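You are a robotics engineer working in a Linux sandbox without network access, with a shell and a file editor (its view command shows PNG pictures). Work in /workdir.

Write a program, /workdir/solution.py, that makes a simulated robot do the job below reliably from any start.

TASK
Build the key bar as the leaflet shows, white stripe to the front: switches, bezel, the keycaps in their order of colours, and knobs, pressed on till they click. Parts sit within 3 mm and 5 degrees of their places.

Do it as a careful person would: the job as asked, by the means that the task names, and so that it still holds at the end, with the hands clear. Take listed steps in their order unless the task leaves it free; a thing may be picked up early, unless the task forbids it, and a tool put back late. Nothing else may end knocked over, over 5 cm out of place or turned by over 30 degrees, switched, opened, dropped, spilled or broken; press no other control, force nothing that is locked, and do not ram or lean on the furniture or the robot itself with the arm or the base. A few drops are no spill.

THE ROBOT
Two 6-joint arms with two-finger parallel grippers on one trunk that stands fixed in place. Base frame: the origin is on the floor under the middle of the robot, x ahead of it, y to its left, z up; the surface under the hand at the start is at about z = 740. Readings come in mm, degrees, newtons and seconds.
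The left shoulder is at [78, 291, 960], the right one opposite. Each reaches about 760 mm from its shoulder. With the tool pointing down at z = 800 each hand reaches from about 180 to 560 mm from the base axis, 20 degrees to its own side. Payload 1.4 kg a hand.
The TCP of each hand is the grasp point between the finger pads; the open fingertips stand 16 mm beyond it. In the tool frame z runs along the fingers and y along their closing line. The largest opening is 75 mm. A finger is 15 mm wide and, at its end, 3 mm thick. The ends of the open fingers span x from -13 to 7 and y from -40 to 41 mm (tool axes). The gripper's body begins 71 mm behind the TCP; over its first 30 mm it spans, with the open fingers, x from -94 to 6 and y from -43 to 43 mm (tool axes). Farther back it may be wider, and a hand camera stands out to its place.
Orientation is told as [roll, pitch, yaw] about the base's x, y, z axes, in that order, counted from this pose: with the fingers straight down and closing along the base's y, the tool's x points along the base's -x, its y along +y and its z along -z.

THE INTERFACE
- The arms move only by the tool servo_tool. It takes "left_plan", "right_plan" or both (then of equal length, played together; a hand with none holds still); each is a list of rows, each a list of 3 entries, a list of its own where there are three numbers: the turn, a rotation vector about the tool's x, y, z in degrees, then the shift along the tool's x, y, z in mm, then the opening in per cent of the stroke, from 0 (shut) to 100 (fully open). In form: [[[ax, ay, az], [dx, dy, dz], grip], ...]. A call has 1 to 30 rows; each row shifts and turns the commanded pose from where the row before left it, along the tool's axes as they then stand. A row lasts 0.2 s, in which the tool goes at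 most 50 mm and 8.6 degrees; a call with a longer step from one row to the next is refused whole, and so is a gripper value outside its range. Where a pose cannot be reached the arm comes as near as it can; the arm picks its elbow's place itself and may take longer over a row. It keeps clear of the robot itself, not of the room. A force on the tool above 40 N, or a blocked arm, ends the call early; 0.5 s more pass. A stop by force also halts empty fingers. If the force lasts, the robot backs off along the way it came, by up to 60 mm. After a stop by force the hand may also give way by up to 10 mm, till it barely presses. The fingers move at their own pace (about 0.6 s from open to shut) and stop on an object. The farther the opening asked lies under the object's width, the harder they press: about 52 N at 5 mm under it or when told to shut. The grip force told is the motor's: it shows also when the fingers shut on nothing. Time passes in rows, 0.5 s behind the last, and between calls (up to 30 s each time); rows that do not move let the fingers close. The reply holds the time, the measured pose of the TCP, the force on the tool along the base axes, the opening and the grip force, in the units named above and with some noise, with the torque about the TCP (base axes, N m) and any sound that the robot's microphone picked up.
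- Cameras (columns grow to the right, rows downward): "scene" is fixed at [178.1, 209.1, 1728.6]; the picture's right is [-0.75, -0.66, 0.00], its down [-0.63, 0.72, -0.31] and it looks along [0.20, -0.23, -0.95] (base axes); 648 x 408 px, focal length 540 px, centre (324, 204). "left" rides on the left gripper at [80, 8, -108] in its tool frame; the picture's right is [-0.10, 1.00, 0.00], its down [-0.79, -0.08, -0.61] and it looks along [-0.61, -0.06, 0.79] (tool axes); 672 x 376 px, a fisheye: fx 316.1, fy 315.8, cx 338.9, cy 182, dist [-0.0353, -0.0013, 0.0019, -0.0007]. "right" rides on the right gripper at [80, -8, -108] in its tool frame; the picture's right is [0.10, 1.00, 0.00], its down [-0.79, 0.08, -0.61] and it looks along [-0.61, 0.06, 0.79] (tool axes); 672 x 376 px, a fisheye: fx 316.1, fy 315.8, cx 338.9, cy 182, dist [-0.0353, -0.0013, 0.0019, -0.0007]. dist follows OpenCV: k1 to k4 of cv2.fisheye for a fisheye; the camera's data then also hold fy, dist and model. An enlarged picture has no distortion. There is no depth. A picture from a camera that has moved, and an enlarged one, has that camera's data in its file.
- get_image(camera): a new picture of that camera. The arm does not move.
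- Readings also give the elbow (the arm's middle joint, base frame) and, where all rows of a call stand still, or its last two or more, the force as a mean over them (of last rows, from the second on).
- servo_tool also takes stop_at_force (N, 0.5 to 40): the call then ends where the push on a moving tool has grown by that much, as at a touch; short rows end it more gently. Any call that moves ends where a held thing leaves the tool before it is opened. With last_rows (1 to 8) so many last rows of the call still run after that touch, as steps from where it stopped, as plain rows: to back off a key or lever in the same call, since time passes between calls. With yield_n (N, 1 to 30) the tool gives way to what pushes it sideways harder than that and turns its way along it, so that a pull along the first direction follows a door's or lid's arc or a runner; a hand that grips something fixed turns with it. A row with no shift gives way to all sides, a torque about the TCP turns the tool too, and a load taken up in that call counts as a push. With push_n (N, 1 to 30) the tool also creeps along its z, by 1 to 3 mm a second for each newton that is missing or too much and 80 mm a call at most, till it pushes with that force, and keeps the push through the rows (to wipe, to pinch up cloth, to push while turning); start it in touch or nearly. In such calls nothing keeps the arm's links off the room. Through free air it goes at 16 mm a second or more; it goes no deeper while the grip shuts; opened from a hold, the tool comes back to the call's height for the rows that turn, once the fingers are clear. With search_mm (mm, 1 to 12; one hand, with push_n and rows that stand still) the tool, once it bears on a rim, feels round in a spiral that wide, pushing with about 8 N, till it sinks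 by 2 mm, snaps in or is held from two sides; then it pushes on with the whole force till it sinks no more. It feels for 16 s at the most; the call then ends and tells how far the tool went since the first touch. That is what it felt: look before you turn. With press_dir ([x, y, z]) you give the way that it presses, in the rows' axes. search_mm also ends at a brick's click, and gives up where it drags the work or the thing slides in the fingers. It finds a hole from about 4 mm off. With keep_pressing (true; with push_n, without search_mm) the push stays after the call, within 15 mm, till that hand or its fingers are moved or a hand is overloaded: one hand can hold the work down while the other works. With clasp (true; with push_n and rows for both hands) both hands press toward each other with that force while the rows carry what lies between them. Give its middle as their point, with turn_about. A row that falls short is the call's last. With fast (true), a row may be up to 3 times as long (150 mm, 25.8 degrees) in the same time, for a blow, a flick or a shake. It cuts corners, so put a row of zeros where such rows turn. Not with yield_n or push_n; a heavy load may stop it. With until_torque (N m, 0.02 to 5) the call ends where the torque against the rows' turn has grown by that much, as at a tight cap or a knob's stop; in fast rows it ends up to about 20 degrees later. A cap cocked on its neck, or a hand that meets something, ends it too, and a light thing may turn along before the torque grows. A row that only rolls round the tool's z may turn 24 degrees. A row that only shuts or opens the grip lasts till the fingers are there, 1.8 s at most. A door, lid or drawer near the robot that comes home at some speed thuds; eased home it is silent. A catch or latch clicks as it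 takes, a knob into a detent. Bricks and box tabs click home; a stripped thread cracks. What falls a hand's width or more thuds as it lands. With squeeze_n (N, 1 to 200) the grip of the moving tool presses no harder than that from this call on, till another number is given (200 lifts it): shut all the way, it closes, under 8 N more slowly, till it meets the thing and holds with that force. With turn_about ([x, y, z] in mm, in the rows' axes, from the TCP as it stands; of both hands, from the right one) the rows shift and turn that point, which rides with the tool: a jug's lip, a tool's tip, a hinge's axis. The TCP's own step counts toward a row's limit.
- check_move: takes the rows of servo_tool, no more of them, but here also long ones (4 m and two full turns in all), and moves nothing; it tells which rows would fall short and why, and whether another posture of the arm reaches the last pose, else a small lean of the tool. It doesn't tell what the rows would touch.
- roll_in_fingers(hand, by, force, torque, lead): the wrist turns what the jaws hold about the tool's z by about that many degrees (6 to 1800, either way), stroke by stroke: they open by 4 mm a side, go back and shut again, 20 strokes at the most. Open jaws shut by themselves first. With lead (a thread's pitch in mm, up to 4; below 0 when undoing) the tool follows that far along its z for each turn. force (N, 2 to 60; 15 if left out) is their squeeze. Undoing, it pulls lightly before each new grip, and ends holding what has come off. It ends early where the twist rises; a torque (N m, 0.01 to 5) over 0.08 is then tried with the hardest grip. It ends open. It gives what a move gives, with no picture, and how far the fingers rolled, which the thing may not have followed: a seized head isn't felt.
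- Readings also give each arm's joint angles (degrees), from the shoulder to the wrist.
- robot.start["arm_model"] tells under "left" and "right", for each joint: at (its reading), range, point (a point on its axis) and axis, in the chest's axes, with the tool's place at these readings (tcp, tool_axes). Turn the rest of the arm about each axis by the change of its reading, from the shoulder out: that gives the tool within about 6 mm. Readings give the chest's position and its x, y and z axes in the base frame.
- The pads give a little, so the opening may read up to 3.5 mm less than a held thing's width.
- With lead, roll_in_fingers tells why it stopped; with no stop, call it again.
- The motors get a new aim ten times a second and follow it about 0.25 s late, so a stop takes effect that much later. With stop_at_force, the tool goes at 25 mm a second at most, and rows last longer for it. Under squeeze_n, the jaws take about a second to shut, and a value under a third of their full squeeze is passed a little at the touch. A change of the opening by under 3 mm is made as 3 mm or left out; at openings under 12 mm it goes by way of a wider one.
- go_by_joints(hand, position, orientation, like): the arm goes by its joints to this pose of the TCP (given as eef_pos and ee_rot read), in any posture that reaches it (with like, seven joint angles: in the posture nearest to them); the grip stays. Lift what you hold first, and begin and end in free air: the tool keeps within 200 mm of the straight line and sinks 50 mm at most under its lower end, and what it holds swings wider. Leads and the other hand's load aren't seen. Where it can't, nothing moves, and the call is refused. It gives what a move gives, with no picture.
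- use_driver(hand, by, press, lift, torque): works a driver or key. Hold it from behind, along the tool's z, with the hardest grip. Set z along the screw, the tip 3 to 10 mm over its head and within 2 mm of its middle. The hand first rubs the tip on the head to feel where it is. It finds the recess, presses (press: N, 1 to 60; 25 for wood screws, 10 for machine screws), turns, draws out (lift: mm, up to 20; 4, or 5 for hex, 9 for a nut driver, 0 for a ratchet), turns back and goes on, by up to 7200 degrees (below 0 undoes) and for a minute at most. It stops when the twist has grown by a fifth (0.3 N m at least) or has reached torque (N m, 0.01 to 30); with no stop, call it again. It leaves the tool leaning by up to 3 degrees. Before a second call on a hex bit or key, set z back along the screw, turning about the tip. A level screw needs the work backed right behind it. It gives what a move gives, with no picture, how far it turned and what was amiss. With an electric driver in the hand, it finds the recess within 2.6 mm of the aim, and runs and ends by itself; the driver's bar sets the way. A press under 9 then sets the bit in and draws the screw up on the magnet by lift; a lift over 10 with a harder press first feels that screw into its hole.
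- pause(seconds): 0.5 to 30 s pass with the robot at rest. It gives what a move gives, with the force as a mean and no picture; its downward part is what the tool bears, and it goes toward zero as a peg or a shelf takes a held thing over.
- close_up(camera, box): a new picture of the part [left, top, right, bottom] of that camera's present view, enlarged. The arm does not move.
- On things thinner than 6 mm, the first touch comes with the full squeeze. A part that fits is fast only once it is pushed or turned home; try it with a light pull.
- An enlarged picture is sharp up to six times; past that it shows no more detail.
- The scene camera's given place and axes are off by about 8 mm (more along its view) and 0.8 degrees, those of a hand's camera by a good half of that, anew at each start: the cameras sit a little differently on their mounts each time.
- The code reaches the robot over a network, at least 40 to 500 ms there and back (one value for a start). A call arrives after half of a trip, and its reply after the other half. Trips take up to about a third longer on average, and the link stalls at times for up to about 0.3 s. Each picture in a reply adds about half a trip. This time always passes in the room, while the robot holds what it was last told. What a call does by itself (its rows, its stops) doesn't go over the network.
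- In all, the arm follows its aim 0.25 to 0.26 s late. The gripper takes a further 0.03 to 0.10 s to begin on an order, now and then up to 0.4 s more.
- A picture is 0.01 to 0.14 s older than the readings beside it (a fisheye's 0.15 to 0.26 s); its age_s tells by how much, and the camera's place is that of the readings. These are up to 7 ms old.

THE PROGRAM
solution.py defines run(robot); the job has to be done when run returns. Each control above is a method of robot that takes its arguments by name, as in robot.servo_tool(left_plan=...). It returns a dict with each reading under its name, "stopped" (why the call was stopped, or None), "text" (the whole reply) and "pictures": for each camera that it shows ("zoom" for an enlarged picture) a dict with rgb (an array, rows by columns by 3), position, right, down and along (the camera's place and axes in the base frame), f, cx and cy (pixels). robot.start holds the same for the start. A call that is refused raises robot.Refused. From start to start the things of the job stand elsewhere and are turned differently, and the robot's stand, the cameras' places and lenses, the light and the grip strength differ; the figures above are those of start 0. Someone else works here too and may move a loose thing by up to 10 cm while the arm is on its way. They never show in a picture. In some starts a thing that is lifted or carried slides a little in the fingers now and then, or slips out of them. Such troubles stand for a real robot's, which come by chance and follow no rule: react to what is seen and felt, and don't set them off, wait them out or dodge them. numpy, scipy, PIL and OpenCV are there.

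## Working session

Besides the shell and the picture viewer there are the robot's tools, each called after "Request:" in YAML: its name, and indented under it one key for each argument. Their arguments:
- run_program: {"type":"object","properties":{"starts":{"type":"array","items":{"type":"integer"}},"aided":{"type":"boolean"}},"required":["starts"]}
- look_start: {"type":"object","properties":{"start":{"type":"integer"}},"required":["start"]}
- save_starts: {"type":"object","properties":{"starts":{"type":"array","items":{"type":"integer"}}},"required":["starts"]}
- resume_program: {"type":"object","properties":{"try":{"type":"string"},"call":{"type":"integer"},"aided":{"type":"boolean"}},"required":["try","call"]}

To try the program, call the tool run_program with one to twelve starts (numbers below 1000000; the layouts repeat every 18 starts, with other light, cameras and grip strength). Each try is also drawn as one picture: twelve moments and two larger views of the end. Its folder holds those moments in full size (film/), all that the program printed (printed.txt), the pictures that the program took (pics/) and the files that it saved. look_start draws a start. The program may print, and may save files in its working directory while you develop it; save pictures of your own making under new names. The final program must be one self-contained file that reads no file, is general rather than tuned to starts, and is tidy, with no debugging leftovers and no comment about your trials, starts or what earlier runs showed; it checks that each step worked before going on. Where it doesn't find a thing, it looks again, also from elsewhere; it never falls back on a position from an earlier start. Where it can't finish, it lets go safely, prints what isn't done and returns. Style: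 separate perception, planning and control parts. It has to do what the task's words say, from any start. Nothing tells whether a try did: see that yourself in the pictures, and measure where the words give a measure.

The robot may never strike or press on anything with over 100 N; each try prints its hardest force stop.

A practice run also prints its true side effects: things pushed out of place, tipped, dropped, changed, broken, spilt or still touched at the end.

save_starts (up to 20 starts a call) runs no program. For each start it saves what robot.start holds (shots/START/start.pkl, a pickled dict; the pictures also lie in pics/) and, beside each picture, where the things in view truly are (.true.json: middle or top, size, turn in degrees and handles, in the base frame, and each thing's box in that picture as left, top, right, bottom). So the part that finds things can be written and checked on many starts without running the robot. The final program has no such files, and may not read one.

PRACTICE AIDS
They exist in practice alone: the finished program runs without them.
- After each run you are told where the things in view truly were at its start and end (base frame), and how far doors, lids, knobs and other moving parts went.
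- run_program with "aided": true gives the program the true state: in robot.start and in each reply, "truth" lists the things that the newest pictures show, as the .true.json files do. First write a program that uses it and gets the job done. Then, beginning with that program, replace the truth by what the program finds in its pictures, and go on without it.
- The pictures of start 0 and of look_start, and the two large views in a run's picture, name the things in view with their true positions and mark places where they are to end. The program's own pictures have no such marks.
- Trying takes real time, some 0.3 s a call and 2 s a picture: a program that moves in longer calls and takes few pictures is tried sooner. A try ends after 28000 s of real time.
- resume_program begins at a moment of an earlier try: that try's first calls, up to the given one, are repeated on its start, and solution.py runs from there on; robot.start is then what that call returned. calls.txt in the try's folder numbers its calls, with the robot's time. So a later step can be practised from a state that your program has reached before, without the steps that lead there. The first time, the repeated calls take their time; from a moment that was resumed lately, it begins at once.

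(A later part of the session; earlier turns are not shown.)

```bash
cd /workdir && cat src/h_hand.py src/b_kit.py
```

```text
# ======================================================================================
# Control: one hand with its camera
# ======================================================================================

class Link:
    """The robot, its latest readings, and how often something was heard to snap home."""

    def __init__(self, robot):
        self.robot, self.readings, self.snaps = robot, robot.start, 0

    def call(self, name, **arguments):
        try:
            reply = getattr(self.robot, name)(**arguments)
        except self.robot.Refused as refusal:
            raise Setback(f"{name} was refused: {refusal}") from refusal
        self.readings = {**self.readings, **reply}
        sounds = " ".join(line for line in reply["text"].splitlines() if line.startswith("heard"))
        self.snaps += "snap" in sounds or "click" in sounds
        log_call(name, arguments, reply)  #DEV
        return reply


class Hand:
    """Poses and joint angles are the true ones as far as known: the readings plus the calibrated offsets.
    The hand is `astray` if a row fell short, which leaves the commanded pose only roughly known."""

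    STROKE = 75.0
    DRAG = np.array([0.28, 0.7, 0.55, 0.5, 0.4, 0.5])
    SIDEWAYS = np.array([True, False, False, False, True, True])
    LOOSE = np.array([0, 0, 0, 0, 0.9, 0.7])
    RUN_UP = 24.0

    def __init__(self, link, side):
        start = link.robot.start
        self.link, self.side = link, side
        self.model, self.arm = Kinematics(start, side), Kinematics(start, side)
        self.offsets = np.zeros(6)
        self.command, self.opening, self.load = self.read_pose, self.STROKE, 0.0
        self.fisheye = Picture(start["pictures"][side])
        self.mount, self.aligned = inverse(self.read_pose) @ self.fisheye.pose, False
        self.trims = defaultdict(lambda: np.zeros(3))
        self.cargo, self.astray = np.zeros((0, 3)), False

    def reading(self, name):
        return self.link.readings[f"{self.side}_{name}"]

    @property
    def read_pose(self):
        turned = Rotation.from_euler("xyz", self.reading("ee_rot"), degrees=True).as_matrix()
        return make_pose(self.reading("eef_pos"), turned) @ POINTING_DOWN

    @property
    def read_joints(self):
        return self.model.joints_for(self.read_pose)

    @property
    def joints(self):
        return self.read_joints + self.offsets

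    @property
    def pose(self):
        return self.arm.forward(self.joints)

    @property
    def width(self):
        return self.reading("gripper_width")

    @property
    def push(self):
        """How hard the tool bears down."""
        return self.reading("force")[2]

    @property
    def blockers(self):
        return [(gripper_shape(self.width), self.pose)]

    def look(self, point=None, size=None):
        """The camera's whole view, or an enlarged one of that size (mm) round the point."""
        self.fisheye.pose = self.pose @ self.mount
        if point is None:
            data = self.link.call("get_image", camera=self.side)["pictures"][self.side]
        else:
            half = np.clip(size * self.fisheye.scale_at(point) / 2, 30, 186)
            centre = np.clip(self.fisheye.project(point), half, self.fisheye.size - half)
            box = np.r_[centre - half, centre + half].round().astype(int).tolist()
            data = self.link.call("close_up", camera=self.side, box=box)["pictures"]["zoom"]
        return Picture(data, self.fisheye.pose)

    def align_camera(self, enough):
        """Finds how the camera sits on the hand from its view of the open fingers, if enough of them shows."""
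        tool = self.pose
        guesses = [tool @ shift(z=depth) for depth in range(-18, 19, 6)]
        fit = search_shape(self.look(tool[:3, 3], 125), gripper_shape(self.width), guesses,
                           prior_of((8, 8, 8), (0.5, 0.5, 0.5)), radius=18, count=10)
        log("camera", self.side, own_step(tool, fit.pose), round(fit.support, 2))  #DEV
        if fit.support > enough:
            self.mount, self.aligned = inverse(fit.pose) @ tool @ self.mount, True

    def bearing_up(self, joints, load):
        """How far the joints' aims have to lead for the arm to bear up that load at the cargo's middle."""
        return self.arm.yielding(joints, load * UP, self.cargo.sum(0) / max(len(self.cargo), 1))

    def rows_for(self, aims):
        """Rows that send the joints through these aims, one each unless the step is too long for that."""
        rows, command = [], self.command
        for aim in aims:
            leading = aim - self.offsets + self.bearing_up(aim, self.load)
            goal = self.model.forward(np.clip(leading, *(self.model.limits + (0.3, -0.3)).T))
            step = own_step(command, goal)
            for remaining in range(int(max(norm(step[:3]) / 45, norm(step[3:]) / 8)) + 1, 0, -1):
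                step = own_step(command, goal) / remaining
                rows.append([step[3:].tolist(), step[:3].tolist(), 100 * self.opening / self.STROKE])
                command = command @ make_pose(step[:3], step[3:])
        return rows

    def send(self, rows, **options):
        for first in range(0, len(rows), 30):
            plan = rows[first:first + 30]
            reply = self.link.call("servo_tool", **{f"{self.side}_plan": plan}, **options)
            if reply["stopped"] or "now the measured" in reply["text"]:
                self.command, self.astray = self.read_pose, False
                lost = "left the tool" in reply["text"]
                raise (Setback if lost else Bump)(f"the {self.side} arm {reply['stopped']}")
            if "out of reach" in reply["text"]:
                self.command, self.astray = self.read_pose, True
                raise Bump(f"the {self.side} arm fell short")
            for turned, shifted, _ in plan:
                self.command = self.command @ make_pose(shifted, turned)

    def play(self, aims, **options):
        self.send(self.rows_for(aims), **options)

    def follow(self, poses, **options):
        """Goes through these poses, each joint leading by as much as its friction holds it back.
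        Where the elbow is nearly straight it has to turn a lot, and is given more time."""
        way, lead, aims = [self.joints], np.zeros(6), []
        for joints in self.arm.joints_for(poses):
            pace = np.interp(joints[2], (30, 60), (4, 12))
            way += list(np.linspace(way[-1], joints, int(abs(joints - way[-1])[2] / pace) + 2)[1:])
        for behind, joints in zip(way, way[1:]):
            lead = np.clip(lead + joints - behind, -self.DRAG, self.DRAG)
            aims.append(joints + lead)
        self.play(aims + aims[-1:], **options)

    def set_opening(self, opening, **options):
        """Moves the fingers alone; the joints' aims are first set where the joints stand, so that they stay."""
        rows = self.rows_for([self.joints])
        self.opening = min(opening, self.STROKE)
        self.send(rows + [[[0, 0, 0], [0, 0, 0], 100 * self.opening / self.STROKE]], **options)

    def rise(self, height, pace=20.0, **options):
        """Straight up by that much, or as far as the arm reaches."""
        self.follow(self.arm.vertical(self.pose, height, pace), **options)

    def hoist(self, height):
        """Lifts the cargo; a heavy one's weight is corrected by how far the arm falls short."""
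        top = shift(z=height) @ self.pose
        self.rise(height)
        short = top[2, 3] - self.pose[2, 3]
        log("   hoist short", round(short, 1))  #DEV
        if self.load and short > 10:
            per_newton = outer_step(self.pose, self.arm.forward(self.joints + self.bearing_up(self.joints, 1)))[2]
            self.load += min((short - 5) / per_newton, 2.5)
            self.rise(short)

    def travel(self, target):
        """Goes to the target: up till the hand and its cargo clear all parts, across, and down."""
        self.follow(self.arm.route(self.pose, target, np.vstack([gripper_points(self.width), self.cargo])))
        if self.astray:
            self.restate_command()

    def restate_command(self):
        """Makes the commanded pose what it is taken to be."""
        self.astray = False
        angles = Rotation.from_matrix((self.command @ POINTING_DOWN)[:3, :3]).as_euler("xyz", degrees=True)
        self.link.call("go_by_joints", hand=self.side, position=self.command[:3, 3].tolist(),
                       orientation=angles.tolist(), like=list(self.reading("joint angles")))

    def lower(self, target, to_touch, point=(0, 0, 16)):
        """Comes straight down on the target, and learns from how far that point of the tool misses.

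        The way down is brisk, since slow joints stick and jump. The joints that act sideways are set
        before it, the wrist's only if they are well off; the base makes up for their rest.
        """
        now, spot = self.joints, carry(target, point)
        trim = self.trims[to_touch, round(tilt_of(target @ POINTING_DOWN) / 30), self.load > 0]
        outward = unit((spot - self.arm.base) * (1, 1, 0))
        axes = np.array([outward, np.cross(UP, outward), UP])
        aim = shift(*(trim @ axes)) @ target
        goal = self.arm.joints_for(aim)
        kept = np.where(np.abs(now - goal) < self.LOOSE, now - goal, 0)
        aside = (carry(self.arm.forward(goal + kept), point) - carry(aim, point)) @ axes[1]
        kept[0] = -self.arm.signs[0] * np.degrees(aside / ((spot - self.arm.base) @ outward))
        wanted = goal + kept - now
        kick = self.SIDEWAYS * self.DRAG * np.sign(wanted) * (np.abs(wanted) > 0.04)
        way = [self.arm.joints_for(shift(z=height) @ aim) + kept for height in (self.RUN_UP, 16, 9, 4, 0)]
        lead = ~self.SIDEWAYS * self.DRAG * 0.7 * np.sign(way[-1] - way[0])
        ending = [self.arm.joints_for(shift(z=-4) @ aim) + kept + lead] if to_touch else [way[-1] + lead, way[-1]]
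        self.play([now + way[0] - way[1] - lead, way[0] - lead + kick, way[0] - lead + kick]
                  + [joints + lead for joints in way] + ending)
        miss = axes @ (carry(self.pose, point) - spot)
        if to_touch:
            miss[2] = max(miss[2], 0) if self.push < 2.5 else -1.0 * (self.push > 9)
        trim[:] = np.clip(trim - 0.5 * np.clip(miss, -5, 5), -9, 9)
        log("      trim", miss, trim)  #DEV

    def press(self, forces, point=(0, 0, 16), depth=0.0):
        """Sinks by the depth and pushes straight down, ever harder, till something snaps home."""
        snaps, force = self.link.snaps, 0.0
        if depth > 2.5:
            with suppress(Bump):
                self.rise(-depth - 0.1, 4)
        start = self.pose

        def aims(pushes, share):
            joints = self.arm.joints_for(shift(z=share * np.clip(self.pose[2, 3] - start[2, 3], -7, 0)) @ start)
            return [joints + self.arm.yielding(joints, -push * UP, point) for push in pushes]

        try:
            for goal in forces:
                if self.link.snaps == snaps:
                    self.play(aims((force / 2 + goal / 2, goal, goal), 1.0))
                    force = goal
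        except Bump:
            force = 2.0
        self.play(aims((force / 2, 1.0), 0.5))
# ======================================================================================
# The kit: the parts' shapes, grips and seats, and the gripper's shape
# ======================================================================================

TABLE, HOLDER = 740.0, 752.6
BAR_LENGTH, BAR_WIDTH, CASE_HEIGHT = 204.0, 48.0, 20.0
PITCH = 19.05
SOCKETS = (np.arange(6) - 2.5) * PITCH
SHAFTS = (-80.0, 80.0)
STRIPE_TO_FRONT = -90.0
ANY_CHANGE = (0, 0, 0)
CAP_CUES = dict(red=(0.1, -1, -0.4), orange=(0, -0.7, -0.7), yellow=(-0.1, 0, -1),
                green=(0.1, 1, -0.3), blue=(0.1, -0.2, 1), white=(-0.35, 0.3, 1))


class Shape:
    """Edges to look for, each with a cue (the change of Lab colour from inside to outside),
    and convex solids that hide what lies behind them."""

    def __init__(self):
        self.lines, self.outlined, self.solids = [], [], []

    def add_line(self, points, cue, closed=True, facing=None):
        """A line of fixed edges; with facing, it shows only from that side."""
        points = np.asarray(points, float)
        starts, ends = (points, np.roll(points, -1, 0)) if closed else (points[:-1], points[1:])
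        self.lines.append((starts, ends, unit(cue), facing))
        return self

    def add_body(self, vertices, cue=None, solid=True):
        """A convex body; with a cue, its outline against the background is looked for."""
        vertices = np.vstack(vertices)
        if cue is not None:
            self.outlined.append((vertices, unit(cue)))
        if solid:
            self.solids.append((vertices, np.unique(ConvexHull(vertices).equations.round(3), axis=0)))
        return self

    def add_shape(self, other, pose):
        axes = pose[:3, :3]
        self.lines += [(carry(pose, starts), carry(pose, ends), cue, None if facing is None else axes @ facing)
                       for starts, ends, cue, facing in other.lines]
        self.outlined += [(carry(pose, vertices), cue) for vertices, cue in other.outlined]
        self.solids += [(carry(pose, vertices), planes @ inverse(pose)) for vertices, planes in other.solids]
        return self

    def uncued(self):
        """The same shape, with any change of colour taken for an edge."""
        shape, cue = Shape(), unit(ANY_CHANGE)
        shape.lines = [(starts, ends, cue, facing) for starts, ends, _, facing in self.lines]
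        shape.outlined, shape.solids = [(vertices, cue) for vertices, _ in self.outlined], self.solids
        return shape

    @property
    def corners(self):
        return np.vstack([vertices for vertices, _ in self.solids])

    @property
    def middle(self):
        return (self.corners.min(0) + self.corners.max(0)) / 2

    def edges_seen_from(self, eye):
        edges = [(starts, ends, cue) for starts, ends, cue, facing in self.lines
                 if facing is None or (eye - starts[0]) @ facing > 0]
        for vertices, cue in self.outlined:
            along = unit(vertices.mean(0) - eye)
            right = unit(np.cross(along, np.eye(3)[np.argmin(np.abs(along))]))
            local = (vertices - eye) @ np.array([right, np.cross(along, right), along]).T
            flat = (1000 * local[:, :2] / np.maximum(local[:, 2:], 1.0)).astype(np.float32)
            outline = vertices[cv2.convexHull(flat, clockwise=True, returnPoints=False)[:, 0]]
            edges.append((outline, np.roll(outline, -1, 0), cue))
        return (np.vstack([starts for starts, _, _ in edges]), np.vstack([ends for _, ends, _ in edges]),
                np.vstack([np.tile(cue, (len(starts), 1)) for starts, _, cue in edges]))


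def case_shape(covered):
    """Origin: the middle of the top; the stripe is on the side at -y. Covered by the bezel, its top does not show."""
    shape = Shape().add_body([rectangle(BAR_LENGTH, BAR_WIDTH, z) for z in (-CASE_HEIGHT, 0)])
    for x in SHAFTS:
        shape.add_body([circle(2.96, 0, x), circle(2.96, 16.2, x), circle(2.16, 17, x)], ANY_CHANGE)
    if not covered:
        shape.add_line(rectangle(BAR_LENGTH, BAR_WIDTH, 0), (0, 0, 1))
        for x in SOCKETS:
            shape.add_line(rectangle(14.33, 14.33, 0, x), (0.7, 0.6, -0.4))
    return shape


def bezel_shape(cue, top):
    """Origin: the middle of the underside; its rounded upper edges show at the height `top`."""
    faces = (0, top)
    shape = Shape().add_body([rectangle(BAR_LENGTH, BAR_WIDTH, z) for z in faces], cue, solid=False)
    shape.add_line(rectangle(117.2, 20.5, top), ANY_CHANGE)
    for x in SHAFTS:
        shape.add_line(circle(3.4, 6, x), (0.8, 0.3, 0.4))
    for side in (-1, 1):
        shape.add_body([rectangle(43.4, BAR_WIDTH, z, side * 80.3) for z in faces])
        shape.add_body([rectangle(BAR_LENGTH, 13.75, z) + (0, side * 17.125, 0) for z in faces])
    return shape


def switch_shape(sunk):
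    """Origin: under the middle of the flange. Sunk in a tray or socket, its base does not show."""
    housing = ((14.55, 0.86, 1.7), (14.55, 0.86, 5.8), (14.15, 0.66, 6.28), (13.15, 0.26, 6.48))
    base = ((12.6, 0.8, -4.6), (13.8, 0.8, -3.6), (13.8, 0.8, 0.3))
    shape = Shape().add_body([rounded_square(*level) for level in housing], (-0.7, 0.4, 0.5) if sunk else ANY_CHANGE)
    shape.add_body([rectangle(15.55, 15.55, z) for z in (0.3, 1.7)], (1, 0, 0))
    shape.add_line(rectangle(6.45, 6.45, 6.58), (0.7, -0.5, -0.5), facing=UP)
    shape.add_body([rectangle(*arm, z) for arm in ((4, 1.2), (1.2, 4)) for z in (6.48, 10)])
    return shape if sunk else shape.add_body([rounded_square(*level) for level in base], (1, 0, 0))


def cap_shape(cue):
    """Origin: the middle of the underside."""
    levels = ((18.12, 1.48, 0), (17.92, 1.48, 5.14), (17.15, 1.44, 9.25), (15.7, 1.41, 12.34), (14.16, 1.0, 13.21))
    return Shape().add_body([rounded_square(*level) for level in levels], cue)


def knob_shape():
    """Origin: the middle of the underside."""
    shape = Shape().add_body([circle(10.93, z, count=40) for z in (0, 15.9)], (1, 0, 0.3))
    return shape.add_line(circle(10.4, 16.4, count=40), (-1, 0, 0), facing=UP)


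def gripper_shape(width):
    """In the tool's frame, with the fingers that far apart."""
    outline = [(-36.1, 0, -20), (-4, 0, 16), (7, 0, 16), (7, 2.4, 16.25), (7, 3, 15), (7, 7.65, -11), (7, 15.6, -30)]
    waist = [(7, 0, -11), (7, 7.65, -11), (-28, 0, -11), (-28, 7.65, -11)]
    tip = [(-4, 0, 16), (7, 0, 16), (7, 3, 16), (-4, 3, 16)]
    root = [(7, 0, -56), (7, 27, -56), (-85, 0, -45), (-85, 27, -56)]
    shape = Shape().add_body([rectangle(105, 150, z, -45) for z in (-56, -140)])
    for side in (-1, 1):
        edge, lower, upper = ((np.array(points) + (0, width / 2, 0)) * (1, side, 1)
                              for points in (outline, tip + waist, waist + root))
        shape.add_line(edge[::-side], (1, 0, 0), closed=False).add_body([lower]).add_body([upper])
    return shape


def gripper_points(width):
    """Points on those parts of the fingers, the body and the camera that could touch something first."""
    depths = np.array([16, 12, 8, 3, -3, -11, -20, -30])
    backs, thicknesses = -4 - (16 - depths) * 0.89, np.interp(-depths, (-16, 11, 30), (3, 7.65, 15.6))
    finger = np.vstack([lattice(np.linspace(back, 7, 3), (width / 2, width / 2 + thickness), [depth])
                        for depth, back, thickness in zip(depths, backs, thicknesses)])
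    body = lattice((-94, -75, -55), np.linspace(-45, 45, 7), [-65])
    camera = carry(shift(80, 0, -108) @ turn(y=-37.6), lattice((-12, 12), (-22, -8, 8, 22), (-24, 0)))
    return np.vstack([finger, finger * (1, -1, 1), body, camera])


@dataclass
class Hold:
    """A pair of faces to grip: where along x, at which turns about z, how wide, and between which heights.
    A final hold also serves to put the part in its place. The fingers open wider by the play.
    A finger in a slot keeps to the camera's side by the leeway, and may land that much aside and deeper."""
    x: float
    turns: tuple
    width: float
    heights: tuple
    final: bool = True
    play: float = 13.0
    cost: float = 0.0
    leeway: float = 0.0


@dataclass(eq=False)
class Kind:
    """A kind of part.

    It looks the same after each period of a turn about z, and can also lie tipped by the given angles.
    Over its seat it comes to rest at the height `perch` if it misses, is safely in below `entry` and within
    `snug` of the bar's midline, and waits to be pressed home at `proud`.
    It may look otherwise `on_holder` and when it is `sunk` in its seat, and may have one `hue` all over.
    """
    name: str
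    shape: Shape
    period: float
    holds: list
    tipped: tuple = ()
    perch: float = 0.0
    entry: float = 0.0
    proud: float = 0.0
    snug: float = 2.2
    on_holder: Shape = None
    sunk: Shape = None
    hue: str = None

    @property
    def long(self):
        return self.period == 180

    @property
    def round(self):
        return self.period < 90

    @property
    def askew(self):
        """Turns that cover the ways in which it can lie propped on something."""
        if self.long:
            return [turn(x=roll) for roll in (-30, -15, 15, 30)] + [turn(y=pitch) for pitch in (-7, 7)]
        spins = [0] if self.round else (-30, 0, 30)
        return [turn(y=tip) @ turn(z=spin) for tip in range(25, 170, 23) for spin in spins]

    def shape_on(self, support):
        return self.on_holder if self.on_holder and support > TABLE + 1 else self.shape


QUARTERS = (0, 90, 180, 270)
CASE = Kind("case", case_shape(False), 180,
            [Hold(x, (0, 180), BAR_WIDTH, (-14, 0), x == 0, cost=abs(x) / 50) for x in (0, -25, 25)]
            + [Hold(x, (90, 270), 6, (3, 16), False, cost=0.5) for x in SHAFTS])
BEZEL = Kind("bezel", bezel_shape((0.3, -1, -0.2), 5.3), 180,
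             [Hold(0, (0, 180), BAR_WIDTH, (1.5, 6))]
             + [Hold(x, (90, 270), 43.4, (0.8, 6), False, cost=0.5, leeway=3.5) for x in (-80.3, 80.3)],
             perch=17, entry=15, proud=1.2, on_holder=bezel_shape(ANY_CHANGE, 6))
SWITCH = Kind("switch", switch_shape(False), 90, [Hold(0, QUARTERS, 14.55, (2.8, 6.5))], (78, 97, 143),
              perch=5, entry=3.6, proud=1.3, on_holder=switch_shape(True), sunk=switch_shape(True))
KNOB = Kind("knob", knob_shape(), 15, [Hold(0, tuple(range(0, 360, 15)), 21.8, (5, 15))], (90, 180),
            perch=10.3, entry=8.5, proud=1.5)
CAPS = {colour: Kind(f"{colour} keycap", cap_shape(cue), 90, [Hold(0, QUARTERS, 18, (2.5, 8))], (95, 180),
                     perch=3.9, entry=2.6, proud=1.3, snug=0.6, hue=colour.replace("white", "grey"))
        for colour, cue in CAP_CUES.items()}


@dataclass(eq=False)
class Seat:
    """The place of one part, in the case's frame."""
    kind: Kind
    pose: np.ndarray

    @property
    def shape(self):
        return self.kind.sunk or self.kind.shape


# The leaflet's steps; with the stripe to the front, the keycaps run from left to right.
SEATS = ([Seat(SWITCH, shift(x)) for x in SOCKETS] + [Seat(BEZEL, shift())]
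         + [Seat(cap, shift(x, 0, 6.6)) for cap, x in zip(CAPS.values(), SOCKETS)]
         + [Seat(KNOB, shift(x, 0, 6.7)) for x in SHAFTS])


def bar_shape(seats):
    """The case with parts on these seats; a switch under its keycap does not show."""
    shape = case_shape(any(seat.kind is BEZEL for seat in seats))
    capped = [seat.pose[0, 3] for seat in seats if seat.kind in CAPS.values()]
    for seat in seats:
        if not (seat.kind is SWITCH and seat.pose[0, 3] in capped):
            shape.add_shape(seat.shape, seat.pose)
    return shape
```

```bash
cd /workdir && cat lg.sh; grep -n "SETBACK\|pick miss\|TAKE\|located switch" runs/047_start46/log.txt | head -90
```

```text
#!/bin/bash
# lg.sh dir [from-pattern] : compact log
f=$1/log.txt
grep -v '^      \|   >\|   seen\|   bottom\|stripe \|^THING\|edge \|^camera\|^calib' $f | sed 's/  */ /g; s/\[ /[/g; s/ tilt 0.0//' | cut -c1-150
276:TAKE case [479.65 163.15 760.  ] yaw 160.1 tilt 0.0 left x 0 tilt 0 joints [18.9  60.89 65.92 54.47 90.01 -0.99]
285:   pick miss [ 0.23 -0.43  4.01 -0.04 -0.27  0.2 ]
290:   pick miss [ 0.16 -0.46  0.17 -0.01 -0.18  0.32]
315:TAKE switch [506.62 379.49 752.3 ] yaw -33.3 tilt 0.0 left x 0 tilt 0 joints [ -5.96  60.2   64.81  56.14  90.55 -39.29]
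317:   located switch [ 0.98 -0.61 -0.33  0.13  0.42 -0.13] 0.99 141
321:   located switch [-0.35 -1.15  0.14 -0.25  0.1  -0.19] 0.93 136
323:   pick miss [ 1.13 -0.    0.19 -0.01 -0.42 -0.04]
360:TAKE switch [526.41 409.53 752.3 ] yaw -33.3 tilt 0.0 left x 0 tilt 0 joints [ -9.11  67.22  50.93  62.97  90.61 -42.41]
362:   located switch [ 0.74 -0.16 -0.52  0.17  0.36 -0.07] 1.0 141
366:   located switch [-0.57 -1.71 -0.07 -0.3   0.22 -0.19] 0.91 135
368:   pick miss [-0.3   1.5   0.55 -0.08 -0.32  0.47]
396:TAKE switch [538.24 358.44 752.3 ] yaw -123.5 tilt 0.0 left x 0 tilt 0 joints [-10.39  67.52  50.3   63.3   90.63  46.15]
398:   located switch [ 1.57 -3.67 -0.97 -0.53  0.42  0.49] 0.91 128
402:   located switch [ 0.02 -2.37  0.59 -0.16 -0.42 -0.61] 0.9 132
404:   pick miss [-1.23  2.87  0.49  0.46 -0.32 -0.24]
407:   located switch [-0.31  0.72 -0.28 -0.2  -0.16 -0.44] 0.93 136
409:   pick miss [-1.31 -0.51  1.01  0.38 -0.27 -0.09]
475:TAKE switch [558.02 388.46 752.3 ] yaw -123.5 tilt 0.0 left x 0 tilt 10 joints [-10.78  65.13  53.73  55.23  97.77  45.18]
477:   located switch [ 1.13 -2.68 -0.53 -0.52  0.11 -0.58] 0.91 135
481:   located switch [-0.1  -2.36 -0.3  -0.18 -0.2  -0.35] 0.92 145
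483:   pick miss [ 1.19  2.61  1.51 -0.22 -0.59  0.97]
486:   located switch [ 0.08  0.15  0.28 -0.05 -0.12  0.06] 0.92 146
488:   pick miss [-0.64  0.59  1.87 -0.3  -0.54  0.81]
491:   located switch [-0.05 -0.08 -0.28 -0.04  0.05 -0.14] 0.92 148
493:   pick miss [-0.6   0.44 -0.65 -0.33 -0.4   0.86]
495:SETBACK the fingers shut at 17.3 mm, not on the switch
501:TAKE switch [559.08 383.49 751.47] yaw -124.5 tilt 0.8 left x 0 tilt 10 joints [ -7.97  65.35  53.56  54.82  83.84 -42.13]
503:   located switch [-2.95  2.05  0.48  0.55  0.28 -0.64] 0.99 145
507:   located switch [-0.56  2.14 -0.21 -0.24 -0.12  0.22] 0.89 140
509:   pick miss [ 1.03 -2.38  0.11  0.39 -0.29 -0.39]
512:   located switch [-0.16  0.27  0.07 -0.15 -0.06 -0.04] 0.88 139
514:   pick miss [-0.28 -1.66  0.23  0.33 -0.37 -0.14]
559:TAKE switch [547.17 440.27 752.3 ] yaw -123.1 tilt 0.0 left x 0 tilt 10 joints [-14.5   65.33  53.23  55.72  83.34 -47.22]
561:   located switch [-2.44 -1.11 -0.38 -0.04  0.29 -1.65] 0.92 137
565:   located switch [ 0.15 -1.49 -0.04 -0.42 -0.24 -0.14] 0.86 138
567:   pick miss [-0.28  0.73 -2.98 -0.01 -0.53  0.13]
570:   located switch [-0.17 -0.11 -0.3  -0.05 -0.03 -0.1 ] 0.89 142
572:   pick miss [-0.79  0.58  0.64  0.05 -0.44  0.24]
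608:TAKE switch [579.19 419.39 752.3 ] yaw -33.0 tilt 0.0 left x 0 tilt 20 joints [-13.96  63.96  56.25  46.94  76.2  -45.35]
610:   located switch [-5.14 -5.5  -0.92 -0.49  0.14 -1.3 ] 0.92 145
614:   located switch [-0.33 -1.92  0.59 -0.44 -0.57 -0.17] 0.9 117
616:   pick miss [ 0.92  2.58  4.82  0.46 -0.46  0.29]
619:   located switch [-0.23  1.52 -0.65 -0.08 -0.04  0.12] 0.86 103
621:   pick miss [-1.11 -1.55  2.61  0.37 -0.27  0.  ]
624:   located switch [ 0.04  1.06  0.2   0.04 -0.02  0.1 ] 0.86 102
626:   pick miss [-0.27 -1.22  1.88  0.44 -0.32  0.03]
629:   located switch [-0.34 -0.13  0.13 -0.02  0.09 -0.08] 0.85 100
631:   pick miss [-0.66 -1.24 -0.64  0.3   0.14  0.06]
633:SETBACK the fingers shut at 16.9 mm, not on the switch
639:TAKE switch [573.18 414.42 751.65] yaw -34.3 tilt 1.1 left x 0 tilt 10 joints [-13.21  73.16  37.89  62.62  97.41  41.93]
641:   located switch [-0.29 -3.75 -0.12  0.07  0.36 -0.35] 0.91 136
645:   located switch [-0.38 -1.42 -0.3   0.46 -0.56 -0.24] 0.89 140
647:   pick miss [-3.12  1.65 -5.81 -0.1   0.31  0.49]
650:   located switch [ 0.02 -0.85  0.81  0.11  0.01  0.07] 0.9 144
652:   pick miss [-0.11  0.05 -4.52 -0.14  0.23  0.11]
655:   located switch [ 2.11  0.25  2.12  0.03 -0.21  0.12] 0.94 148
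657:   pick miss [ 0.88  0.22  2.32  0.   -0.46  0.  ]
660:   located switch [-2.23 -0.33 -2.47 -0.15  0.41  0.02] 0.95 149
662:   pick miss [ 2.48  0.64  4.31 -0.05 -0.18  0.02]
665:   located switch [-0.39  0.25 -0.16  0.02 -0.06 -0.07] 0.92 147
667:   pick miss [-0.25 -0.26 -1.1  -0.11  0.09  0.03]
669:SETBACK the fingers shut at 17.3 mm, not on the switch
675:TAKE switch [572.02 408.56 751.53] yaw -34.8 tilt 0.6 left x 0 tilt 10 joints [-10.46  72.01  40.26  61.77  83.55 -44.89]
677:   located switch [-2.18  2.35  0.04  0.05  0.54  1.29] 0.99 146
681:   located switch [-1.01  2.76  0.09 -0.19 -0.12  0.23] 0.9 141
683:   pick miss [ 1.28 -3.6   0.54 -0.25 -0.26 -0.06]
686:   located switch [-0.02  0.06 -0.   -0.2  -0.03  0.02] 0.92 145
688:   pick miss [ 0.5   0.04  3.7  -0.31 -0.34  0.33]
691:   located switch [ 0.17 -0.2  -0.   -0.06 -0.01 -0.09] 0.91 145
693:   pick miss [ 0.61  1.09  0.58 -0.37 -0.42  0.62]
695:SETBACK the fingers shut at 17.1 mm, not on the switch
824:TAKE switch [571.97 416.02 752.3 ] yaw -123.3 tilt 0.0 left x 0 tilt 20 joints [-10.97  61.49  61.18  44.16 104.8   43.83]
826:   located switch [-0.35 -6.43 -0.89 -0.51 -0.17  0.02] 0.91 142
830:   located switch [-0.57  0.75  0.3   0.32 -0.5  -0.  ] 0.91 102
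832:   pick miss [ 0.37 -0.82 -0.87 -0.34 -0.23 -0.58]
834:SETBACK the fingers shut at 17.1 mm, not on the switch
840:TAKE switch [571.05 410.33 751.71] yaw -123.2 tilt 0.7 left x 0 tilt 10 joints [-12.85  71.68  40.83  61.33  97.59  43.38]
842:   located switch [-1.96  2.22 -0.31 -0.6   0.47  0.94] 0.95 142
846:   located switch [-0.05 -1.5   0.29  0.16 -0.24 -0.28] 0.91 144
848:   pick miss [-0.07  2.21  0.98  0.04 -0.44  0.34]
891:TAKE bezel [663.88 374.61 752.6 ] yaw -95.6 tilt 0.0 left x 80.3 tilt 30 joints [ 0.5  67.02 53.95 30.35 87.79 -4.65]
899:   pick miss [ 0.11  4.1  -0.28 -0.7  -0.76  0.36]
904:   pick miss [ 7.66  0.71  3.18 -0.81 -1.05  0.94]
909:   pick miss [-1.51  0.9  -1.19 -0.29 -0.68  0.19]
929:TAKE bezel [532.74 195.08 740.  ] yaw -104.8 tilt 0.0 left x 0 tilt 0 joints [ 18.49  61.53  65.76  53.98  90.01 -86.26]
937:   pick miss [ 0.92 -1.12 -0.5  -0.2  -0.28 -0.44]
970:TAKE red keycap [509.91  38.54 740.  ] yaw -67.9 tilt 0.0 left x 0 tilt 10 joints [29.66 73.17 40.93 60.94 97.6  51.36]
978:   pick miss [-0.89 -1.02 -0.15 -0.13 -0.05  0.02]
1013:TAKE orange keycap [592.38 -41.91 740.  ] yaw -35.7 tilt 0.0 left x 0 tilt 40 joints [32.93 70.95 53.06 17.25 87.98 -1.95]
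1021:   pick miss [-2.23 -2.4  -0.85 -0.21 -0.24 -0.45]
```

```bash
cd /workdir && ./lg.sh runs/047_start41 | grep -n "" | sed -n 1,140p | cut -c1-170
```

```text
1:work spot [410. 30. 760.] yaw -90.0 28.7 stay inf
2:TAKE red keycap [378.19 -78.32 740. ] yaw -100.9 left x 0 tilt 10 joints [49.08 64.88 56.6 51.36 95.67 37.8 ]
3: located red keycap [-2.65 -1.73 -0.9 -0.25 0.1 0.06] 1.0 91
4: located red keycap [-0.47 -1.06 0.35 0.11 -0.1 0.12] 1.0 98
5: pick miss [-0.18 0.21 4.04 -0.21 -0.05 -0.39]
6: located red keycap [0.19 0.23 -0.19 -0.05 0.09 -0.02] 0.98 95
7: pick miss [0.05 -0.1 1.61 -0.31 -0.04 -0.39]
8: hoist short 5.2
9: held [0.07 -0.03 0.4 0.16 0.66 0.32] 1.0 49 
10: held [0.05 -0.1 0.48 0.3 0.66 0.35] 1.0 49 
11: held [0.05 -0.05 0.45 0.13 0.8 0.33] 0.99 49 
12: set down [-1.15 0.1 -1.46 -0.2 0.25 -0.04] 4.6
13: touch down [-1.15 0.1 -1.46 -0.2 0.25 -0.04] 4.6
14: located red keycap [0.17 -1.01 -0.85 -0.24 -0.22 -0.37] 1.0 90
15:TAKE yellow keycap [394.62 -29.74 740. ] yaw 24.1 left x 0 tilt 0 joints [39.89 63.35 61.06 56.38 89.63 64.02]
16: located yellow keycap [-2.64 -2.23 -0.74 -0.13 -0.12 0.02] 1.0 83
17: located yellow keycap [-0.09 0.05 0.3 -0.46 0.21 -0.03] 0.99 89
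18: pick miss [0.11 0.19 -0.79 -0.06 -0.33 -0.54]
19: hoist short 5.3
20: held [-0.32 -0.07 -0.08 0.59 -0.1 0.78] 0.94 43 
21: held [-0.41 -0.08 0.08 0.68 -0.17 0.52] 0.95 43 
22: held [-0.37 -0.05 0.05 0.69 -0.08 0.68] 0.97 44 
23: set down [-0.14 0.13 -0.86 0.09 -0.06 0.18] 0.7
24: touch down [-0.23 0.33 -0.76 0.09 -0.06 0.18] 1.9
25: located yellow keycap [0.69 -0.03 -0.48 -0.14 -0. -0.09] 1.0 83
26:PLAN 4.9 stage [424. 20. 760.] yaw -90.0
27:TAKE case [531.36 12.51 760. ] yaw -107.8 right x 0 tilt 30 joints [30.58 66.76 56.01 35.26 70.51 -37.58]
28: rivals [0.57 0.75 0.63 0.47]
29: located case [-5.95 3.91 -0.8 0.23 -0.02 0.21] 0.98 842
30: located case [1.93 0.13 1.12 0.29 -0.32 -0.04] 0.96 974
31: pick miss [0.89 0.13 5.66 0.32 -0.79 0.55]
32: located case [-1.12 -0.4 -0.14 -0.14 0.29 -0.06] 0.97 1029
33: pick miss [0.9 0.39 3.6 0.17 -0.58 0.63]
34: located case [0.12 -0.15 -0.08 0.04 0.15 0.02] 0.94 1010
35: pick miss [-2.08 -0.66 -0.92 0.15 0.01 -0.14]
36: hoist short 17.8
37: held [0.15 -0.02 0.38 -0.07 0.27 0.17] 0.94 933 
38: held [0.14 -0.01 0.39 0. 0.28 0.13] 0.94 937 
39: held [0.15 -0.03 0.39 -0.02 0.28 0.15] 0.94 935 
40: set down [2.04 2.44 3.7 0.83 -0.56 0.2 ] -4.5
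41: touch down [0.41 1.28 1.56 0.5 -0.08 0.22] -5.2
42: rivals [0.56 0.77 0.65 0.48]
43: located case [-0.37 -0.08 1.32 0.32 0.15 0.05] 0.97 837
44:PLAN 0.0 last [410. 30. 760.] yaw -90.0
45:TAKE case [424.03 23.27 760. ] yaw -89.7 left x 0 tilt 0 joints [41.41 62.05 62.77 55.95 89.61 -48.32]
46: rivals [0.56 0.72 0.75 0.65]
47: located case [0.81 -3.72 -0.18 0.19 0.02 -0.28] 0.97 800
48: located case [0.53 0.4 0.15 -0.1 -0.27 0.15] 0.96 665
49: pick miss [-0.13 -0.42 0.32 -0.21 -0.19 -0.03]
50: hoist short 9.7
51: held [0.3 0.05 0.15 -0.06 0.09 0.04] 0.95 599 
52: held [0.28 0.04 0.14 -0.08 0.1 0.03] 0.95 603 
53: held [0.26 0.06 0.19 -0.11 0.13 0.04] 0.95 595 
54: set down [-0.35 0.06 0.05 -0.01 0.05 -0.05] -0.9
55: touch down [-0.43 0.57 0.24 -0.01 0.16 0.05] -1.8
56: rivals [0.56 0.72 0.76 0.66]
57: located case [-0.02 0.05 0.69 0.21 0. -0.02] 0.97 794
58:SEAT 0 switch 202.0
59:PLAN 0.0 last [409.47 77.83 760. ] yaw -90.0
60:TAKE switch [486.41 177.9 752.3 ] yaw -91.8 left x 0 tilt 0 joints [21.78 54.35 75.78 50.73 89.89 -70.02]
61: located switch [-0.46 1.15 -0.55 0.65 -0.32 -0.16] 0.9 128
62: located switch [-0. -2.07 0.6 -0.27 0.03 -0.17] 0.81 119
63: pick miss [-1.24 0.87 -0.51 -0.29 -0.08 0.54]
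64: hoist short 2.2
65: held [-0.18 0.03 -0.11 -0.13 0.67 0.05] 0.7 59 
66: rivals [0.42 0.52 0.47 0.37]
67: located case [0.91 -1.35 0.05 0.08 0.06 -0.04] 0.94 519
68: held [-0.11 0.02 -0.03 -0.08 -0.13 -0.28] 0.68 57 
69: bar 0.9 295 SIGHT [-0.91 -3.27 38.27 -0.14 -0.17 -0.41] F -0.1
70: held [-0.08 0.04 0. 0.06 -0.35 -0.04] 0.77 54 
71: bar 0.96 285 SIGHT [1.91 0.71 5.72 0.41 -0.54 -0.2 ] F 6.4
72: farther 0.62
73: aim [0. 0.]
74: held [-0.09 0.05 0.02 0.13 -0.36 -0.04] 0.76 53 
75: bar 0.95 299 SIGHT [-0.16 0.26 3.78 -0.06 -0.34 0.03] F 3.6
76: held [-0.1 0.03 0.02 0.04 -0.29 -0.11] 0.77 50 
77: bar 0.96 289 SIGHT [-0.16 -0.11 1.41 -0.26 -0.46 -0.08] F 2.4
78: inspect switch [-0.17 0.06 0.74 0.33 0.53 0.02] 0.9 128 bar 0.88
79:SEAT 1 switch 228.8
80:PLAN 0.0 last [410.54 58.85 759.82] yaw -89.9 tilt 0.3
81:TAKE switch [487.86 249.76 752.3 ] yaw -92.3 left x 0 tilt 0 joints [12.98 50.04 84.08 46.75 90.02 -79.33]
82: located switch [1.37 1.25 0.24 0.62 0.01 -0.66] 0.91 128
83: located switch [-0.25 -0.26 -0.49 -0.11 0.07 0.09] 0.91 132
84: pick miss [0.44 0.15 0.26 -0.14 -0.15 -0.11]
85: hoist short 1.4
86: held [0.07 0.02 0.08 0.01 0.73 0.01] 0.72 63 
87: rivals [0.36 0.47 0.38 0.35]
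88: located case [-0.36 -0.68 -0.02 0.23 0.12 0.01] 0.9 640
89: held [-0.54 0.07 0.72 -0.03 2.59 -0.1 ] 0.82 74 SLID
90: bar 0.84 285 SIGHT [-1.34 -2.22 42.96 -0.01 1.89 -0.1 ] F 0.2
91: held [0.21 -0. 0.04 0.05 -1.58 -0.08] 0.79 57 
92: bar 0.95 295 SIGHT [-1.11 -0.06 4.5 0.41 -1.26 0.37] F 1.1
93: held [0.21 -0.01 0.05 0.03 -1.63 -0.14] 0.78 57 
94: bar 0.96 281 SIGHT [-1.15 -0.08 2.66 0.58 -1.44 0.21] F 2.5
95: inspect switch [-0.49 0.03 1.02 -0.1 -0.17 0.3 ] 0.92 131 bar 0.89
96:SEAT 2 switch 253.1
97:PLAN 0.0 last [410.25 38.86 759.78] yaw 180.0 tilt 0.2
98:TAKE switch [525.74 248.39 752.3 ] yaw 177.7 left x 0 tilt 0 joints [12.12 58.28 68.17 54.42 90.03 -80.18]
99: located switch [0.15 0.84 0.07 0.52 0.07 -0.43] 0.91 128
100: located switch [-0.68 -0.01 -0.37 -0.1 -0.03 0.03] 0.88 129
101: pick miss [0.43 1.36 1.78 -0.25 -0.15 0.7 ]
102: located switch [0.58 -1.05 0.25 -0.14 0.15 -0.16] 0.88 129
103: pick miss [-1.11 1.7 -0.35 -0.35 -0.25 0.76]
104: hoist short 3.0
105: held [0.01 -0.26 0.01 -0.15 -0.05 0.02] 0.69 56 
106: rivals [0.39 0.62 0.58 0.35]
107: located case [-0.37 0.16 0.49 -0. 0.13 0.05] 0.83 629
108: held [0.03 -0.24 -0.08 -0.48 0. -0.09] 0.69 56 
109: bar 0.88 278 SIGHT [1.33 -2.53 41.28 -0.1 0.24 -0.2 ] F -0.1
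110: held [0.04 -0.15 0.03 0.52 -0.2 -0.31] 0.75 50 
111: bar 0.88 308 SIGHT [1.3 -0.49 5.54 0.19 -1.2 -0.23] F 4.0
112: farther 0.47
113: aim [0. 0.]
114: held [0.01 -0.15 0.04 0.55 -0.01 -0.09] 0.77 48 
115: bar 0.92 329 SIGHT [0.04 -0.02 1.37 -0.22 -0.63 0.15] F 3.4
116: inspect switch [-0.28 0.05 0.65 0.45 0.28 0.19] 0.91 129 bar 0.91
117:SEAT 3 switch 280.7
118:PLAN 0.0 last [410.09 20.8 759.39] yaw -89.9 tilt 0.3
119:TAKE switch [486.17 213.4 752.3 ] yaw -92.1 left x 0 tilt 0 joints [17.58 51.69 80.91 48.26 89.95 -74.55]
120: located switch [-1.04 0.78 -0.1 0.56 -0.3 0.6 ] 0.9 127
121: located switch [-0.4 -0.83 0.46 -0.25 0.22 -0.13] 0.89 130
122: pick miss [0.04 1.33 -0.73 -0.2 -0.11 0.15]
123: hoist short 0.5
124: held [-0.19 0.04 -0.2 -0.08 1.33 0.17] 0.68 55 
125: rivals [0.48 0.68 0.73 0.47]
126: located case [-1.08 -0.65 0.62 0.06 0.21 -0.12] 0.84 689
127: held [-0.19 0.03 -0.18 -0.02 1.3 0. ] 0.68 55 
128: bar 0.88 276 SIGHT [0.13 -1.08 42.19 0.27 0.13 -0.43] F 0.1
129: held [-0.01 0.01 -0.18 -0.17 0.11 -0.15] 0.74 50 
130: bar 0.89 300 SIGHT [0.36 -0.4 5.58 0.28 -1.25 -0.55] F 4.0
131: farther 0.5
132: aim [-0.5 0. ]
133: held [-0.02 0.02 -0.15 -0.07 0.12 -0.14] 0.73 49 
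134: bar 0.92 302 SIGHT [-0.26 -0.02 4.08 -0.23 -0.39 -0.53] F 2.5
135: held [-0.04 0.04 -0.14 0.06 0.15 -0.16] 0.76 48 
136: bar 0.92 317 SIGHT [-0.6 -0.11 1.88 -0.03 -0.44 -0.53] F 1.0
137: inspect switch [-0.33 0.07 0.71 0.23 0.14 -0.26] 0.9 128 bar 0.91
138:SEAT 4 switch 307.8
139:PLAN 0.1 last [409.49 1.84 759.61] yaw 180.0 tilt 0.3
140:TAKE switch [524.12 211.95 752.3 ] yaw 177.9 left x 0 tilt 0 joints [16.38 60.21 64.39 56.26 89.97 -75.71]
```

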